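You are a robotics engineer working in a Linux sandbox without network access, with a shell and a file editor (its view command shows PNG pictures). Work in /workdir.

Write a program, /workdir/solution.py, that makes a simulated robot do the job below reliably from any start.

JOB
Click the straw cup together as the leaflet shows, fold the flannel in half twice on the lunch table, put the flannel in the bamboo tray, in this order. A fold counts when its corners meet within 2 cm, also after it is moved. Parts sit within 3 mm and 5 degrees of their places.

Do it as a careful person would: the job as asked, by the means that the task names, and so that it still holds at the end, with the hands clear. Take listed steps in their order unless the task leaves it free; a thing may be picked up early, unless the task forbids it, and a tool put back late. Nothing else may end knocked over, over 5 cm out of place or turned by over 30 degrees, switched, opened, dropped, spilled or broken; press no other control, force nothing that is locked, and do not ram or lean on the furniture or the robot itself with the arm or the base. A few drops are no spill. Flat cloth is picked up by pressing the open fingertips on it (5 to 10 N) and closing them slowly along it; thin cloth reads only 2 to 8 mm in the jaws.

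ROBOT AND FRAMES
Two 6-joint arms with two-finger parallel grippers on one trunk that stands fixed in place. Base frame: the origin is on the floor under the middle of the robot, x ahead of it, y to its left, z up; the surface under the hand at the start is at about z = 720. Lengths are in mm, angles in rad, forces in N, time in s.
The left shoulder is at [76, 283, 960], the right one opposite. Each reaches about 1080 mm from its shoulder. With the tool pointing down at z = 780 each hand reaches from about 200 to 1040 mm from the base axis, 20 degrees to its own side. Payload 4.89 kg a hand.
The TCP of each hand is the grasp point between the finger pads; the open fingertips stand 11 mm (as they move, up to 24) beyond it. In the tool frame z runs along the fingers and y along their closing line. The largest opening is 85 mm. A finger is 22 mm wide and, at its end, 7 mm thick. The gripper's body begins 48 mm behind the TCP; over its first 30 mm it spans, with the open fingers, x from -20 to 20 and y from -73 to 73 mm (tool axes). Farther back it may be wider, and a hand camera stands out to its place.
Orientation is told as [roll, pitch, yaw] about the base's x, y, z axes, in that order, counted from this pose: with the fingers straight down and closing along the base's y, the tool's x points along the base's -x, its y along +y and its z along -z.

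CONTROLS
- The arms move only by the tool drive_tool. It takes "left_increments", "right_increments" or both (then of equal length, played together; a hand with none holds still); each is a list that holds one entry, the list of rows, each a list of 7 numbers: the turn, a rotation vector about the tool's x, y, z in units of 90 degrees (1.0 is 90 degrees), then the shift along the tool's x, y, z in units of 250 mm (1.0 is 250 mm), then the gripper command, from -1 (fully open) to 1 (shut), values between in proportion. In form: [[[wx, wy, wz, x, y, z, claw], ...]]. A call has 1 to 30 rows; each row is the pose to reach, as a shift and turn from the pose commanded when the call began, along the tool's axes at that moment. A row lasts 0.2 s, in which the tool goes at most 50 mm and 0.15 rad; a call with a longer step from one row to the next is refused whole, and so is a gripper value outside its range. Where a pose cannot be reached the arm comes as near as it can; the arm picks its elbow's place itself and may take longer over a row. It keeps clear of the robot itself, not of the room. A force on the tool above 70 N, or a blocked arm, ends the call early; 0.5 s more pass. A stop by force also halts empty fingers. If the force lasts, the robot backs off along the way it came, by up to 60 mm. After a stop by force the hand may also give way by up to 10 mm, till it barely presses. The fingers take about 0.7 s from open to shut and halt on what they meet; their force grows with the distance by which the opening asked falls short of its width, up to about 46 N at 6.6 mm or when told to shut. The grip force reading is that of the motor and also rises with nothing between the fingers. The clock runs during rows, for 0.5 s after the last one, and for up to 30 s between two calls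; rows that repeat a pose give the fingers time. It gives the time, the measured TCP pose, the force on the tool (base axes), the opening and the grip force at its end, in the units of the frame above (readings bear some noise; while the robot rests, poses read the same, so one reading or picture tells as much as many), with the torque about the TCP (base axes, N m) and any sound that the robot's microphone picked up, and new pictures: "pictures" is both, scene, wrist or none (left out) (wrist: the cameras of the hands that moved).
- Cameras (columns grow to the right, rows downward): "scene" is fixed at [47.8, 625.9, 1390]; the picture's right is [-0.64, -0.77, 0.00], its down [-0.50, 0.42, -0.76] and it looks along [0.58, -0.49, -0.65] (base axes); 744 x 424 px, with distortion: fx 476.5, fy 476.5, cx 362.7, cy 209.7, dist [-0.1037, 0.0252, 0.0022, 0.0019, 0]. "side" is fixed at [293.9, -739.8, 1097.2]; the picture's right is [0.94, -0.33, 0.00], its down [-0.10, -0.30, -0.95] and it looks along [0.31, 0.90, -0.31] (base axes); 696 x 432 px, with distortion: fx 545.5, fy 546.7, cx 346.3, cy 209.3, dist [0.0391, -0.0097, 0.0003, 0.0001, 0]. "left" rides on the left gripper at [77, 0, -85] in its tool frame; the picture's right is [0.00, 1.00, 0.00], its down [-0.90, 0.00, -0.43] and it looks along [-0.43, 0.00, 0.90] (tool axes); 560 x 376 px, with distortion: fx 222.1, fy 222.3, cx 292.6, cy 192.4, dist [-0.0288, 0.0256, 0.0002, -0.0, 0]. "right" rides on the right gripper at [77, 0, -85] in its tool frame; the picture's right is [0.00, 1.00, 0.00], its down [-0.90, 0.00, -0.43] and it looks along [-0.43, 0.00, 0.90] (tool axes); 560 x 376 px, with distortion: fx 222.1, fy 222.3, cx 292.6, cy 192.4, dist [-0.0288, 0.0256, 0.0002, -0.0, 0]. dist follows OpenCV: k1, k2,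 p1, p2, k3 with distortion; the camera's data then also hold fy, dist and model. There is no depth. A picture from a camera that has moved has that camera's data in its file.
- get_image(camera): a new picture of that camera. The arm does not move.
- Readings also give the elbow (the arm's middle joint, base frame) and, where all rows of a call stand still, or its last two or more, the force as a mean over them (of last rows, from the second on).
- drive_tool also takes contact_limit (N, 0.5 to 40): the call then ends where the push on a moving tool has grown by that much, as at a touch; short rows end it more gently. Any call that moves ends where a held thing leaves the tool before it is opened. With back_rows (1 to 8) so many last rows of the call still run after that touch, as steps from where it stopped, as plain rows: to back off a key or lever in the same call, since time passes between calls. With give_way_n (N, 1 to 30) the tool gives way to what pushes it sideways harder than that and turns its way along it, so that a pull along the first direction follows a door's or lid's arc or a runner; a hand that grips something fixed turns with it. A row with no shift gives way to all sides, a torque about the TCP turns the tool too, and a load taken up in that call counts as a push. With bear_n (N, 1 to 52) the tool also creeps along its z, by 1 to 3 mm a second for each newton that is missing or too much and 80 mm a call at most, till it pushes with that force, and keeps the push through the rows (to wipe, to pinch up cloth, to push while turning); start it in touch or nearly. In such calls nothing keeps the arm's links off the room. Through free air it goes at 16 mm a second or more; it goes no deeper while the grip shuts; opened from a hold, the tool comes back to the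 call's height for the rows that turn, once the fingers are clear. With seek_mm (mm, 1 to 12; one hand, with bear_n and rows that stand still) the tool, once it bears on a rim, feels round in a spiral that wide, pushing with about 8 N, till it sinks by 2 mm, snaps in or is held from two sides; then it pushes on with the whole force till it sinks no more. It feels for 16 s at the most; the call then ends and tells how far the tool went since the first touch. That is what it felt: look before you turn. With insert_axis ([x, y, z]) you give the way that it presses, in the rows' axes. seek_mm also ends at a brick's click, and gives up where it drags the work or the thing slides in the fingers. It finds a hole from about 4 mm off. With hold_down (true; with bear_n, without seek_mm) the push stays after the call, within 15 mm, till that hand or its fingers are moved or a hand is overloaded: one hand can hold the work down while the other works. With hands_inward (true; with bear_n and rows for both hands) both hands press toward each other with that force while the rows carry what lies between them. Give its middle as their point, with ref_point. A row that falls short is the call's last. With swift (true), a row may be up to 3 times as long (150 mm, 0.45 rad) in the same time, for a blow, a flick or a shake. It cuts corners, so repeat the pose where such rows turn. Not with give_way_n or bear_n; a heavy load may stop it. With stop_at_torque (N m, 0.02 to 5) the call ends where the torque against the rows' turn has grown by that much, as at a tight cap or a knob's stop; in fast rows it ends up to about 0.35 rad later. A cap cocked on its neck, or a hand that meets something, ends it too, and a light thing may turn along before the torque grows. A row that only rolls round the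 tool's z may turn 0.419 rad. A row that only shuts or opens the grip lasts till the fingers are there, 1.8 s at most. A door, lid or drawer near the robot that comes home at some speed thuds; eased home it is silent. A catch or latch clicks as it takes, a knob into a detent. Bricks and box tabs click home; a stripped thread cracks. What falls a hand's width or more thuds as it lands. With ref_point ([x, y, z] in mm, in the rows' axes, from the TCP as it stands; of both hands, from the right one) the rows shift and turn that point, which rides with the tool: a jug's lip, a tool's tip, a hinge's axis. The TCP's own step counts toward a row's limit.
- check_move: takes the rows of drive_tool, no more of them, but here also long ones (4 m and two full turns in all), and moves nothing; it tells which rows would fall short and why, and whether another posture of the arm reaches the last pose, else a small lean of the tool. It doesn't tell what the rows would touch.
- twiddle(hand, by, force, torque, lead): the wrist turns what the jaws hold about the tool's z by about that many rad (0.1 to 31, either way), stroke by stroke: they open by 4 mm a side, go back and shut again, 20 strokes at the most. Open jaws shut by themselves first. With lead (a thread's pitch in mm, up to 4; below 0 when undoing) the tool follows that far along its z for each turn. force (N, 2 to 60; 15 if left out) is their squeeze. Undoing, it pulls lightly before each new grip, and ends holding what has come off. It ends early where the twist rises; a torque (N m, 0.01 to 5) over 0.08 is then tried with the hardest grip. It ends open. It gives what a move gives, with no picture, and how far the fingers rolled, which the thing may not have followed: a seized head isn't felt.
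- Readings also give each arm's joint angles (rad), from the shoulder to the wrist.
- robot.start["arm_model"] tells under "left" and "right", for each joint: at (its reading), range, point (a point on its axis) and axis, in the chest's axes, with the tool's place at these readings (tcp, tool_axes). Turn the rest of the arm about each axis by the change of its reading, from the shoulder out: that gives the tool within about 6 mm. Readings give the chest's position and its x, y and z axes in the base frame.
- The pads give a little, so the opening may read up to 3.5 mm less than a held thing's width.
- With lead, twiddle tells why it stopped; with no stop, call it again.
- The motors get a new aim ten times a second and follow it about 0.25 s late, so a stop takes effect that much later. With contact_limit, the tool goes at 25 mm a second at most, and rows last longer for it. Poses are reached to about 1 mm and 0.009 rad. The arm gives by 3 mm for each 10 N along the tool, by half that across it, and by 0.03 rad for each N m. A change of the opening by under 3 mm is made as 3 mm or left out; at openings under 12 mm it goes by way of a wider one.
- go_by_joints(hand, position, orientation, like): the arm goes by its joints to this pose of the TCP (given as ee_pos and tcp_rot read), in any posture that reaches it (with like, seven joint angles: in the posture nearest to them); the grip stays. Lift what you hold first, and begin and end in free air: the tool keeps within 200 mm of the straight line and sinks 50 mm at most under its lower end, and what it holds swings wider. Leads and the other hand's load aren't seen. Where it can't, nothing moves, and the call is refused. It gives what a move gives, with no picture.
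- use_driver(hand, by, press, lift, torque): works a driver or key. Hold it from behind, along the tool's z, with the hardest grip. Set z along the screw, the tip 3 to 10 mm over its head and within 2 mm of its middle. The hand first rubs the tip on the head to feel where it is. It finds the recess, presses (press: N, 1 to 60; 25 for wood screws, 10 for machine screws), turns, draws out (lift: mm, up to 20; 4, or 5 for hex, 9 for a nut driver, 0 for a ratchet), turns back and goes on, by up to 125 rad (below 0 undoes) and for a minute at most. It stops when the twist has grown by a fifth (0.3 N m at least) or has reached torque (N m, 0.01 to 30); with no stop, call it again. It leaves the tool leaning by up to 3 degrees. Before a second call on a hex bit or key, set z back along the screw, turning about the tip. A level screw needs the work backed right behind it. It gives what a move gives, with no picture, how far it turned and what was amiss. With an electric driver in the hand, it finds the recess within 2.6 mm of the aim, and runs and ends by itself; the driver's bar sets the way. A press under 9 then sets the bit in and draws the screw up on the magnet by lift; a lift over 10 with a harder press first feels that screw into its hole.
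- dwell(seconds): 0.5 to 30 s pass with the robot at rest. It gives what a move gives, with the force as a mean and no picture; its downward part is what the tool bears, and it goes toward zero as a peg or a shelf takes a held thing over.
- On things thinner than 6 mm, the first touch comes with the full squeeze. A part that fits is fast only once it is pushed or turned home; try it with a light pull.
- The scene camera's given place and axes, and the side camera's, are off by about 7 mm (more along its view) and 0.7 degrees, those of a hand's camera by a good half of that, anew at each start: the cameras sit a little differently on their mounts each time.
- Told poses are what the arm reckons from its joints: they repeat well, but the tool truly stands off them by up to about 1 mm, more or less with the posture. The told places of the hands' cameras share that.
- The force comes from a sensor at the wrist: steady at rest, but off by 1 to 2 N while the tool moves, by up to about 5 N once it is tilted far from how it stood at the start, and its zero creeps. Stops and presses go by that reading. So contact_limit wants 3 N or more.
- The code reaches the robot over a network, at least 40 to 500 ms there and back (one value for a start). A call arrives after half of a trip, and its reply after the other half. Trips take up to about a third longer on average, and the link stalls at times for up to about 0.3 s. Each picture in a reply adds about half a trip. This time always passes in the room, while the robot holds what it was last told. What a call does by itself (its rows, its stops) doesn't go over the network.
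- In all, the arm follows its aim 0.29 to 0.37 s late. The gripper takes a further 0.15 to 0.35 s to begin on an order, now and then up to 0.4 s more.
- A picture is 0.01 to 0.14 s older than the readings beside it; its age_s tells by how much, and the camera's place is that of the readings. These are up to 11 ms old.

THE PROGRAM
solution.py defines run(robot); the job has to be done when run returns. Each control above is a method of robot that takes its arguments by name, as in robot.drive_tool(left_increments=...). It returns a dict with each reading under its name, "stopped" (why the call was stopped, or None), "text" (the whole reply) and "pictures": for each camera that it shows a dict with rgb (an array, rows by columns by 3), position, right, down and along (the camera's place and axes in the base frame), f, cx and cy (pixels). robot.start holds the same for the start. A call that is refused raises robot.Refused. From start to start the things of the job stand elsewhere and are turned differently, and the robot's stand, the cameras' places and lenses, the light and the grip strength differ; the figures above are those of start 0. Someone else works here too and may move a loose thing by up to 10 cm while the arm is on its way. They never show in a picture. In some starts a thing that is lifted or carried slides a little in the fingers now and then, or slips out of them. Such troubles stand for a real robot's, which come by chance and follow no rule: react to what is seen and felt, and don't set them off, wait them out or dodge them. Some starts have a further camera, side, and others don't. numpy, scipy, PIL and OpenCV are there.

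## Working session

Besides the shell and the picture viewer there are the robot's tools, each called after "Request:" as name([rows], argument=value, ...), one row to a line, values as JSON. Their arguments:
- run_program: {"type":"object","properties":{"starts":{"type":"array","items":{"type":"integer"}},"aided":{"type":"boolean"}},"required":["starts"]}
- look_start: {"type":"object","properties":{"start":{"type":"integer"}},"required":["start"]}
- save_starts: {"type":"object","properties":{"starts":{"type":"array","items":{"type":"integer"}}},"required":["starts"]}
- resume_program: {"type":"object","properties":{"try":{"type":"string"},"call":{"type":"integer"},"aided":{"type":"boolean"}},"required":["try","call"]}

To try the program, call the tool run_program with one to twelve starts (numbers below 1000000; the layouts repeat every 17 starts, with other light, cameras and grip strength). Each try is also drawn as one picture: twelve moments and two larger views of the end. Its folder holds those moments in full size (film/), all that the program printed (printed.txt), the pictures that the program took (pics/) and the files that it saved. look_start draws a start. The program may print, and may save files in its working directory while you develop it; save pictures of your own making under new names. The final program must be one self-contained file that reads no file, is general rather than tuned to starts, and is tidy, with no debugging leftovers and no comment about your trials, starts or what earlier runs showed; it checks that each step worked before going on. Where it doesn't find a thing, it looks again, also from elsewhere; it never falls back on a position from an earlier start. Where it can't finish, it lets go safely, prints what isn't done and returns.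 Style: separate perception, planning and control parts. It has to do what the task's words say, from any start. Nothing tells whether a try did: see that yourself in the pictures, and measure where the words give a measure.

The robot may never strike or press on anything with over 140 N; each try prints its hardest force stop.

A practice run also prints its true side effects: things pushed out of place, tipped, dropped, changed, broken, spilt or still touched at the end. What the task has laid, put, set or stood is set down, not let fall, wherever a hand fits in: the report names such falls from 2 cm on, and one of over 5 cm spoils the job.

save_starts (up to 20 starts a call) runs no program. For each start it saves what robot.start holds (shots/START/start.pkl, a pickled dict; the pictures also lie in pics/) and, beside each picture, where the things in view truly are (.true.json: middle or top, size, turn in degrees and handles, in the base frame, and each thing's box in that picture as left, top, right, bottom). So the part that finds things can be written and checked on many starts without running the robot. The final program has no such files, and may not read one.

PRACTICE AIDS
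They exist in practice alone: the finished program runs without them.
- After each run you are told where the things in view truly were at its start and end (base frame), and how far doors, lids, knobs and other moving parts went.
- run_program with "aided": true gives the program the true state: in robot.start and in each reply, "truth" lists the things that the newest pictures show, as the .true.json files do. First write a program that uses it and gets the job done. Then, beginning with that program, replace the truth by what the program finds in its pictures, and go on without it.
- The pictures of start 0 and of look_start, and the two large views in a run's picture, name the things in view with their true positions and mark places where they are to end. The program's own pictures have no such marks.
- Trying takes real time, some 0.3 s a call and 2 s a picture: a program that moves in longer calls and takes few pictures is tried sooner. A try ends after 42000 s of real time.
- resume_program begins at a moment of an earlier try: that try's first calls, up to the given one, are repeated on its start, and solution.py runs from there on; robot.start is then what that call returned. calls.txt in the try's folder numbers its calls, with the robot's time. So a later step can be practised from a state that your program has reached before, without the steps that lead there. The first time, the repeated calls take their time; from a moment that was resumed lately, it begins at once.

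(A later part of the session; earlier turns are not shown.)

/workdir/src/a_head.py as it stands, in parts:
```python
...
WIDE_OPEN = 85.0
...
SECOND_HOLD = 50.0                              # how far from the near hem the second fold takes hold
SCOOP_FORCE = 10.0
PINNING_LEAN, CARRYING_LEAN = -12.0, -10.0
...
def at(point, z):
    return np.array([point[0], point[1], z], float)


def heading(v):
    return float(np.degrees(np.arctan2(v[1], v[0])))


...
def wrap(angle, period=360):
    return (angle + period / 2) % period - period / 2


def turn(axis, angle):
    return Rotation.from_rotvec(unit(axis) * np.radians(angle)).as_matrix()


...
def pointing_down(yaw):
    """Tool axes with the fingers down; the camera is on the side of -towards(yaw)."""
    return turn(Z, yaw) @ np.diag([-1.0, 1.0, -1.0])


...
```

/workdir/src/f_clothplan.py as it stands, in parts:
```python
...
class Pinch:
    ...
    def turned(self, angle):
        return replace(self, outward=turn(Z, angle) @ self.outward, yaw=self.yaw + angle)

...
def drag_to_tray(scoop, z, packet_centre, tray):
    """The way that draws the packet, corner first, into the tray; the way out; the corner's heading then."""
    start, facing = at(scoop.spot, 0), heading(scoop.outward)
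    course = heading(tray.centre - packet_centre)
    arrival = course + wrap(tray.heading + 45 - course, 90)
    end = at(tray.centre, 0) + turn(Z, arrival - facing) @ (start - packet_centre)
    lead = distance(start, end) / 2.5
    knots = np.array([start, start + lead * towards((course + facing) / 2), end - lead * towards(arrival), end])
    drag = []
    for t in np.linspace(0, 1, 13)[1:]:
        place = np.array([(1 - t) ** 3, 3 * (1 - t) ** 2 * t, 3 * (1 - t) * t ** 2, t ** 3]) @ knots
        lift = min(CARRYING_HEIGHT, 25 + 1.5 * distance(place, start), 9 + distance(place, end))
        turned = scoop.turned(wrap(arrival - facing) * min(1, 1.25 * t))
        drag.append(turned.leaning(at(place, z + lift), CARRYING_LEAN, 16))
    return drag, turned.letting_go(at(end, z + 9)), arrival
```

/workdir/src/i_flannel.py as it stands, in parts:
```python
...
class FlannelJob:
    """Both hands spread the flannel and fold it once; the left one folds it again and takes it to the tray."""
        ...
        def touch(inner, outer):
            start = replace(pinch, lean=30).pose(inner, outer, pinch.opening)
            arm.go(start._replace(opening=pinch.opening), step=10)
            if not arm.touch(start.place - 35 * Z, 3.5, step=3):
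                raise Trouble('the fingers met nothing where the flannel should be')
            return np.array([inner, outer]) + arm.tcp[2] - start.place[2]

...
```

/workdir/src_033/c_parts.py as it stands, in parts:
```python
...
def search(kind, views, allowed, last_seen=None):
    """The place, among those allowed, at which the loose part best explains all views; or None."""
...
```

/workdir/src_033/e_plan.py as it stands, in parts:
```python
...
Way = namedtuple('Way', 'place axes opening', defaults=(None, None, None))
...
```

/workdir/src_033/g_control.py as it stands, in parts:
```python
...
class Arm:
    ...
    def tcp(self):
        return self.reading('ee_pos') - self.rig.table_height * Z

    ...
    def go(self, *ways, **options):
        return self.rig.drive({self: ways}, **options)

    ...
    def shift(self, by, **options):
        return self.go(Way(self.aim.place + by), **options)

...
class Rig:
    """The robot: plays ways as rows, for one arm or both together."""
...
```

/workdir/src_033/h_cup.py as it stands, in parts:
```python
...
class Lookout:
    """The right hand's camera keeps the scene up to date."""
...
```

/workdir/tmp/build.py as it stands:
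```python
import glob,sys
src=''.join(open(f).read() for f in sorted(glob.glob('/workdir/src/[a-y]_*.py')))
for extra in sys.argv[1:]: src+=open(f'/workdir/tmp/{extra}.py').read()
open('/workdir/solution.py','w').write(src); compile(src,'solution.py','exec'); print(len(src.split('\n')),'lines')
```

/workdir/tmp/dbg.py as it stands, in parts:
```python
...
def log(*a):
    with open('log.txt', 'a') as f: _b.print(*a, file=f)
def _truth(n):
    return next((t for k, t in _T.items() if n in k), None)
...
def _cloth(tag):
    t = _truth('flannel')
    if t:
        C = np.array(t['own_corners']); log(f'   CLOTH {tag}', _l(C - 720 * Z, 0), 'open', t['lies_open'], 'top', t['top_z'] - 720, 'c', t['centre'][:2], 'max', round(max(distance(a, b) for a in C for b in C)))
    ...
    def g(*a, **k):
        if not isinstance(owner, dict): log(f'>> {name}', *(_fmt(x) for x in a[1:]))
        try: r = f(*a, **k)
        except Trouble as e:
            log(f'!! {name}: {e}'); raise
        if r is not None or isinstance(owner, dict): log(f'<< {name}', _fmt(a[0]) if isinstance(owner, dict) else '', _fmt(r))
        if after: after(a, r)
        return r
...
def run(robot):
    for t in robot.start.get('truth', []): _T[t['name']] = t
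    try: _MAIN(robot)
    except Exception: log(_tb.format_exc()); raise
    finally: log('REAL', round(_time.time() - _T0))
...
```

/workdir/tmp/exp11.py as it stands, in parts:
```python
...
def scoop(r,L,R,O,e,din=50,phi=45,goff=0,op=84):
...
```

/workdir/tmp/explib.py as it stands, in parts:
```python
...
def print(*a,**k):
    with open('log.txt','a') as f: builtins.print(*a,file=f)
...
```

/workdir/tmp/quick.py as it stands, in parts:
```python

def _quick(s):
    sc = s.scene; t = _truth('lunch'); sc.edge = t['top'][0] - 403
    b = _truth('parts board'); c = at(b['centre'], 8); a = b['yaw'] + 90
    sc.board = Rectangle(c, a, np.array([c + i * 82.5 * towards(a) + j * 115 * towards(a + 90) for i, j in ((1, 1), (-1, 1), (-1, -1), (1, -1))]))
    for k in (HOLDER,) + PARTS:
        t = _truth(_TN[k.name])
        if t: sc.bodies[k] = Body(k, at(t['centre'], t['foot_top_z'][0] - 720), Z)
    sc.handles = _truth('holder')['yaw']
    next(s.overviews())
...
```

```bash
cd /workdir; grep -n "carry_to_tray" -A48 runs/034_start249/log.txt | cut -c1-220; ls runs/034_start249/pics | grep png | tr '\n' ' '
```

```text
158:>> carry_to_tray
159->> find_tray
160-   244.3 r n15 [617.0, -485.0, 260.0] > [617.8, -484.9, 260.6] y-0 l0 F[0.4, 0.3, 0.1] g85.1/0.0  
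161-   246.4 l n7 [746.4, 305.0, 305.1] > [747.6, 305.2, 304.6] y-0 l8 F[-1.2, -0.5, 0.1] g84.9/0.0 wrist  
162-<< find_rectangle (.) Rect([715.1, 359.0, 18.0] 67.5)
163-<< find_tray  Rect([715.1, 359.0, 18.0] 67.5)
164-   TRUE tray ([718.0, 350.0, 729.0], 68.0)
165->> pinch . 15
166-   249.6 l n11 [560.3, 66.6, 54.0] > [561.0, 67.6, 53.8] y48 l6 F[-0.6, 0.3, 0.8] g84.9/0.1 wrist  
167-   CLOTH peek [[535.0, 99.0, 3.0], [533.0, 94.0, 22.0], [530.0, 90.0, 13.0], [532.0, 96.0, 8.0]] open 0.26 top 39.0 c [604.0, 32.0] max 10
168->> feel_heights left .
169-   250.7 l n2 [560.3, 66.6, 38.0] > [561.2, 67.6, 38.1] y48 l6 F[-0.8, -0.1, 0.1] g84.9/0.1  
170-   253.0 l n12 [560.3, 66.6, 3.0] > [561.4, 67.1, 20.3] y48 l6 F[-1.4, 0.9, 2.9] g85.1/1.3 3.5 stopped in row 9 (left hand): the force on the tool changed by as much as w 
171-   254.1 l n2 [560.1, 66.8, 26.5] > [559.5, 66.4, 26.4] y48 l16 F[0.2, 0.9, -0.2] g84.9/0.1  
172-   255.2 l n12 [560.1, 66.8, -8.5] > [559.3, 66.6, 23.8] y48 l16 F[0.0, 0.5, 1.4] g84.9/0.3 3.5 stopped in row 3 (left hand): the force on the tool changed by as much as w 
173-<< feel_heights  (14.25, -0.48)
174-   262.6 l n30 [573.4, 54.7, 24.3] > [573.8, 55.0, 28.6] y48 l18 F[-2.6, 1.4, 10.0] g39.1/2.0 wrist  
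175-   CLOTH peek [[575.0, 68.0, 3.0], [563.0, 68.0, 26.0], [564.0, 60.0, 10.0], [570.0, 64.0, 8.0]] open 0.23 top 48.0 c [607.0, 30.0] max 14
176-   268.3 l n25 [580.1, 48.7, 27.1] > [580.7, 49.3, 28.9] y48 l31 F[0.9, 2.0, 5.3] g13.1/32.7 wrist  
177-   CLOTH peek [[594.0, 52.0, 5.0], [579.0, 55.0, 27.0], [581.0, 45.0, 12.0], [588.0, 50.0, 10.0]] open 0.22 top 51.0 c [610.0, 28.0] max 15
178-   269.4 l n2 [580.1, 48.7, 42.1] > [579.9, 48.5, 41.8] y48 l30 F[1.3, 0.8, -0.6] g12.9/31.0 wrist  
179-   CLOTH peek [[593.0, 51.0, 18.0], [578.0, 54.0, 39.0], [580.0, 44.0, 25.0], [587.0, 49.0, 23.0]] open 0.21 top 64.0 c [610.0, 27.0] max 15
180-<< pinch  14.25
181-   271.5 l n7 [589.8, 39.9, 62.7] > [590.3, 40.3, 62.9] y48 l9 F[-1.2, 0.3, -0.6] g12.4/29.3 wrist  
182-   CLOTH peek [[590.0, 55.0, 38.0], [588.0, 46.0, 65.0], [583.0, 44.0, 49.0], [588.0, 49.0, 46.0]] open 0.19 top 87.0 c [607.0, 30.0] max 13
183-   277.7 l n27 [707.6, 375.5, 46.7] > [708.4, 375.0, 48.1] y22 l10 F[-1.5, -1.4, 4.6] g12.4/28.9 wrist  
184-   CLOTH peek [[714.0, 388.0, 22.0], [709.0, 381.0, 50.0], [703.0, 381.0, 34.0], [711.0, 384.0, 31.0]] open 0.2 top 73.0 c [714.0, 349.0] max 13
185-   280.4 l n10 [696.9, 401.4, 93.6] > [696.6, 401.2, 93.0] y22 l10 F[-1.4, 0.4, -0.4] g70.4/0.0 wrist  
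186-   CLOTH peek [[709.0, 436.0, 8.0], [687.0, 449.0, 20.0], [693.0, 445.0, 14.0], [697.0, 444.0, 9.0]] open 0.26 top 41.0 c [711.0, 357.0] max 26
187->> find_tray
188-   283.1 l n10 [746.4, 305.0, 305.1] > [745.3, 306.1, 305.1] y-0 l8 F[-0.8, 0.6, -0.2] g85.1/0.0 wrist  
189-<< find_rectangle (.) Rect([711.8, 357.7, 18.0] 67.5)
190-<< find_tray  Rect([711.8, 357.7, 18.0] 67.5)
191-   TRUE tray ([718.0, 350.0, 729.0], 68.0)
192->> observe left [715.1, 359.0, 18.0] 12 300
193-   285.5 l n7 [779.5, 359.0, 205.1] > [778.7, 359.6, 205.3] y-0 l8 F[-1.4, 0.4, -0.3] g85.1/0.0 wrist  
194-<< find_flannel . Patch(whole True area 0.275 c [710.0, 364.0] hd -37.9 sides [148.0, 150.0, 159.0, 157.0] rag 7 corners [[689.0, 466.0], [602.0, 346.0], [725.0, 259.0], [823.0, 385.0]] tips [[687.0, 460.0], [601.8, 
195-<< observe  Patch(whole True area 0.275 c [710.0, 364.0] hd -37.9 sides [148.0, 150.0, 159.0, 157.0] rag 7 corners [[689.0, 466.0], [602.0, 346.0], [725.0, 259.0], [823.0, 385.0]] tips [[687.0, 460.0], [601.8, 349.3]
196-   CLOTH seen [[709.0, 436.0, 8.0], [687.0, 449.0, 20.0], [693.0, 445.0, 14.0], [697.0, 444.0, 9.0]] open 0.26 top 41.0 c [711.0, 357.0] max 26
197-REAL 1262
000_left.png 000_right.png 000_scene.png 000_side.png 002_right.png 003_right.png 005_right.png 006_right.png 010_right.png 017_right.png 018_right.png 020_right.png 023_left.png 030_left.png 031_left.png 064_right.png 086_right.png 089_left.png 089_scene.png 094_left.png 094_scene.png 095_left.png 095_scene.png 096_left.png 096_scene.png 097_left.png 097_scene.png 098_left.png 098_scene.png 100_right.png 102_left.png 103_left.png 109_left.png 110_left.png 112_left.png 113_left.png 114_left.png 115_left.png 116_left.png 118_left.png 
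```

View /workdir/tmp/m.png

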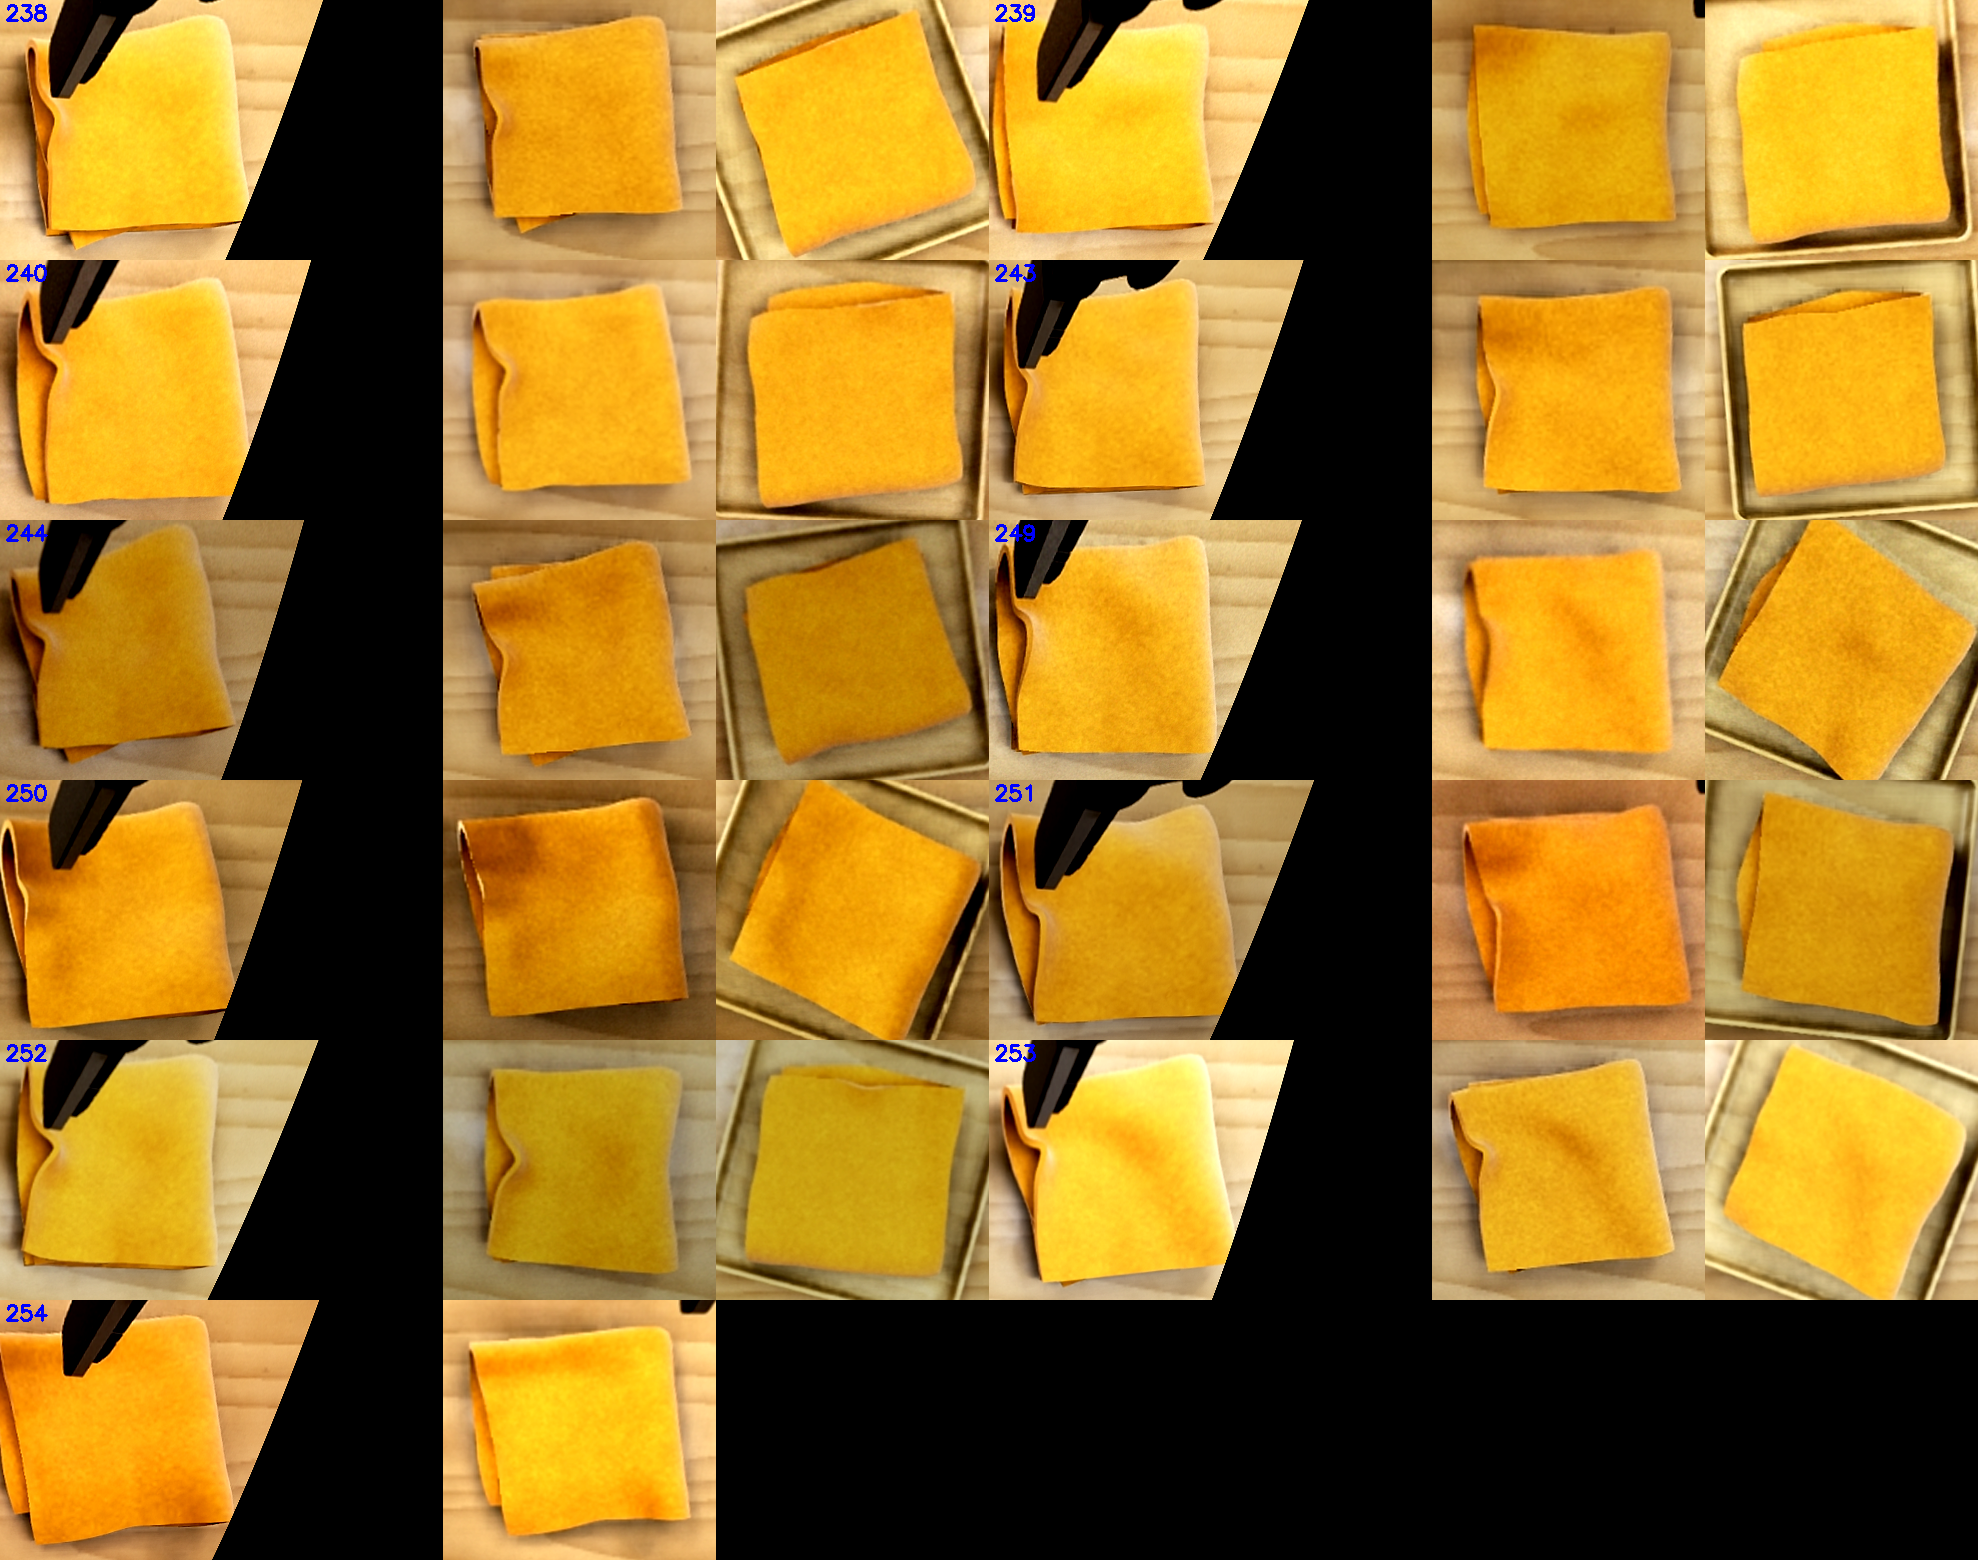

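```bash
cd /workdir; cat > tmp/reg.py <<'E'
import subprocess,sys,re,numpy as np
np.set_printoptions(precision=2,suppress=True)
R=[]
for b in sys.argv[1:]:
    t=subprocess.run(['python3','tmp/fs2.py',b],capture_output=True,text=True).stdout
    for blk in t.split(b+'_start')[1:]:
        m=re.findall(r'g(-?\d+),(-?\d+) s(-?\d+),(-?\d+)',blk); M=re.findall(r'MAX \d+ (\[\[.*?\]\])',blk); gp=re.search(r'fold_a:.*?g([\d.]+)',blk)
        if not m or len(M)<2: continue
        gl,gr,sl,sr=map(int,m[-1]); A=np.array(eval(M[0])); B=np.array(eval(M[-1]))
        if abs(B).max()>60 or int(re.search(r'fold_a:.* t(\d+)',blk)[1])>50: continue
        d=A[1]-A[2]; e=B[1]-B[2]
        R.append((gr+sr,sr-gr,float(gp[1]),d[0]-d[1],d[0]+d[1],e[0]-e[1],e[0]+e[1])); print(b,blk.split('\n')[0],R[-1])
R=np.array(R)
for k,n in ((3,'table tang'),(4,'table rad'),(5,'tray tang'),(6,'tray rad')):
    A=np.c_[np.ones(len(R)),R[:,0]-38,R[:,1]-28,R[:,2]>7.9]; c=np.linalg.lstsq(A,R[:,k],rcond=None)[0]; print(n,c,'res',(R[:,k]-A@c).std().round(1),'raw',R[:,k].std().round(1))
E
python3 tmp/reg.py 032 034
```

```text
032 204 0(0,40)  (35, 25, 6.8, np.int64(11), np.int64(7), np.int64(3), np.int64(1))
032 205 1(15,55)  (24, 18, 7.6, np.int64(-12), np.int64(18), np.int64(-31), np.int64(15))
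032 206 2(-10,30)  (23, 17, 6.8, np.int64(-4), np.int64(12), np.int64(-22), np.int64(12))
032 207 3(35,55)  (33, 23, 8.1, np.int64(4), np.int64(4), np.int64(0), np.int64(-2))
032 209 5(0,40)  (37, 23, 7.2, np.int64(13), np.int64(5), np.int64(2), np.int64(-4))
032 210 6(15,55)  (31, 23, 7.6, np.int64(11), np.int64(7), np.int64(-12), np.int64(2))
032 215 11(-10,30)  (36, 22, 6.6, np.int64(5), np.int64(17), np.int64(-18), np.int64(6))
032 218 14(15,55)  (30, 40, 6.8, np.int64(-7), np.int64(-7), np.int64(-9), np.int64(-7))
032 219 15(-10,30)  (47, 43, 6.9, np.int64(32), np.int64(-24), np.int64(34), np.int64(-34))
032 220 16(35,55)  (28, 28, 7.2, np.int64(-15), np.int64(9), np.int64(-35), np.int64(-1))
034 238 0(53,50,10)  (45, 23, 7.2, np.int64(33), np.int64(-1), np.int64(20), np.int64(-10))
034 239 1(62,50,15)  (32, 36, 11.9, np.int64(-16), np.int64(-2), np.int64(-28), np.int64(-6))
034 240 2(53,65,10)  (34, 22, 6.4, np.int64(-14), np.int64(4), np.int64(-28), np.int64(2))
034 243 5(53,50,15)  (41, 39, 6.3, np.int64(14), np.int64(-8), np.int64(-11), np.int64(-5))
034 244 6(62,50,10)  (52, 24, 5.9, np.int64(38), np.int64(-6), np.int64(31), np.int64(-7))
034 249 11(53,65,15)  (35, 33, 6.9, np.int64(8), np.int64(0), np.int64(-7), np.int64(-7))
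034 250 12(62,65,10)  (37, 33, 10.1, np.int64(5), np.int64(-9), np.int64(-11), np.int64(-11))
034 251 13(53,50,10)  (41, 33, 6.8, np.int64(3), np.int64(-1), np.int64(-1), np.int64(-7))
034 252 14(62,50,15)  (47, 35, 7.6, np.int64(17), np.int64(-1), np.int64(-15), np.int64(1))
034 253 15(53,65,10)  (37, 33, 6.5, np.int64(21), np.int64(-7), np.int64(24), np.int64(-18))
table tang [11.62  1.82 -0.34 -5.77] res 8.2 raw 15.6
table rad [ 0.96 -0.51 -0.83 -3.14] res 4.4 raw 9.6
tray tang [-1.8   1.92 -0.09 -3.31] res 13.7 raw 19.7
tray rad [-4.1  -0.54 -0.76 -2.38] res 6.1 raw 10.2
```

```bash
cd /workdir; sed -i 's/^FIRST_FOLD_AIM = .*/FIRST_FOLD_AIM = {1: (1.0, 6.0), -1: (5.0, 21.0)}/; s/^SECOND_FOLD_AIM = .*/SECOND_FOLD_AIM = (-1.0, 12.0)/; s/^SCOOP_FORCE = 10.0/SCOOP_FORCE = 10.0\nRELEASE_LIFT = 9.0/' src/a_head.py
sed -i 's/9 + distance(place, end))/RELEASE_LIFT + distance(place, end))/; s/at(end, z + 9))/at(end, z + RELEASE_LIFT))/' src/f_clothplan.py
cat > tmp/var.py <<'E'

_CAP = 480
_ORDER = [0, 1, 2, 3, 5, 6, 11, 12, 13, 14, 15, 16]
def _variant(k):
    i = _ORDER.index(k) if k in _ORDER else 0
    V = dict(RELEASE_LIFT=(9, 3, 22)[i % 3], SECOND_HOLD=(50, 62)[i // 3 % 2])
    globals().update(V); log('VAR', k, tuple(V.values()))
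E
cat > tmp/peek.py <<'E'

def _fn():
    import sys
    fn = []; f = sys._getframe()
    while f: fn.append(f.f_code.co_name); f = f.f_back
    return set(fn)
_play5 = Rig._play
def _play6(s, poses, lenient, **o):
    fn = _fn()
    on = fn & {'carry_to_tray', 'turn_over'} and not {'look_down', 'feel_heights', 'park', 'fold_again', '_pat'} & fn and 'pictures' not in o
    if on: o['pictures'] = 'wrist'
    r = _play5(s, poses, lenient, **o)
    if on and any('flannel' in t['name'] for t in s.readings.get('truth', [])): _cloth('peek')
    return r
Rig._play = _play6
_rfc = Rig._rows_for_a_call
def _rfc2(arm, rows):
    fn = _fn(); n = _rfc(arm, rows)
    return min(n, 7) if 'fold_once' in fn and 'turn_over' in fn and 'pinch' not in fn else n
Rig._rows_for_a_call = staticmethod(_rfc2)
_END = []
_dtt = drag_to_tray
def drag_to_tray(scoop, z, c, tray):
    r = _dtt(scoop, z, c, tray); f = heading(scoop.outward)
    _END.append((at(tray.centre, 0) + turn(Z, r[2] - f) @ (at(scoop.spot, 0) - c), scoop.turned(wrap(r[2] - f)))); return r
def _pat(arm, end, p):
    def look(): arm.go(Way(at(end + 35 * p.outward, 85)), pictures='wrist'); _cloth('peek')
    arm.go(Way(at(end + 35 * p.outward, 85), pointing_down(p.yaw), 0), hold=3); look()
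    for depth in (35, 60, 5):
        arm.go(Way(at(end + depth * p.outward, 70))); arm.touch(at(end + depth * p.outward, 30), 8, step=4); z = arm.tcp[2]; arm.shift(25 * Z); look()
    arm.go(Way(at(end, 70)), Way(at(end, z + 4)), Way(at(end + 70 * p.outward, z + 4)), Way(at(end + 70 * p.outward, 70)), step=12); look()
    arm.go(Way(opening=WIDE_OPEN))
_ft = FlannelJob.find_tray
def _ft2(s):
    if _END: _pat(s.left, *_END.pop())
    return _ft(s)
FlannelJob.find_tray = _ft2
E
python3 - <<'E'
s=open('/workdir/tmp/quick.py').read()
s=s.replace("def _quick(s):\n","_sv = Lookout.survey\ndef _quick(s):\n    if not _truth('parts board'): return _sv(s)\n")
open('/workdir/tmp/quick.py','w').write(s)
E
python3 tmp/build.py dbg nocup var quick peek
```

```text
2189 lines
```

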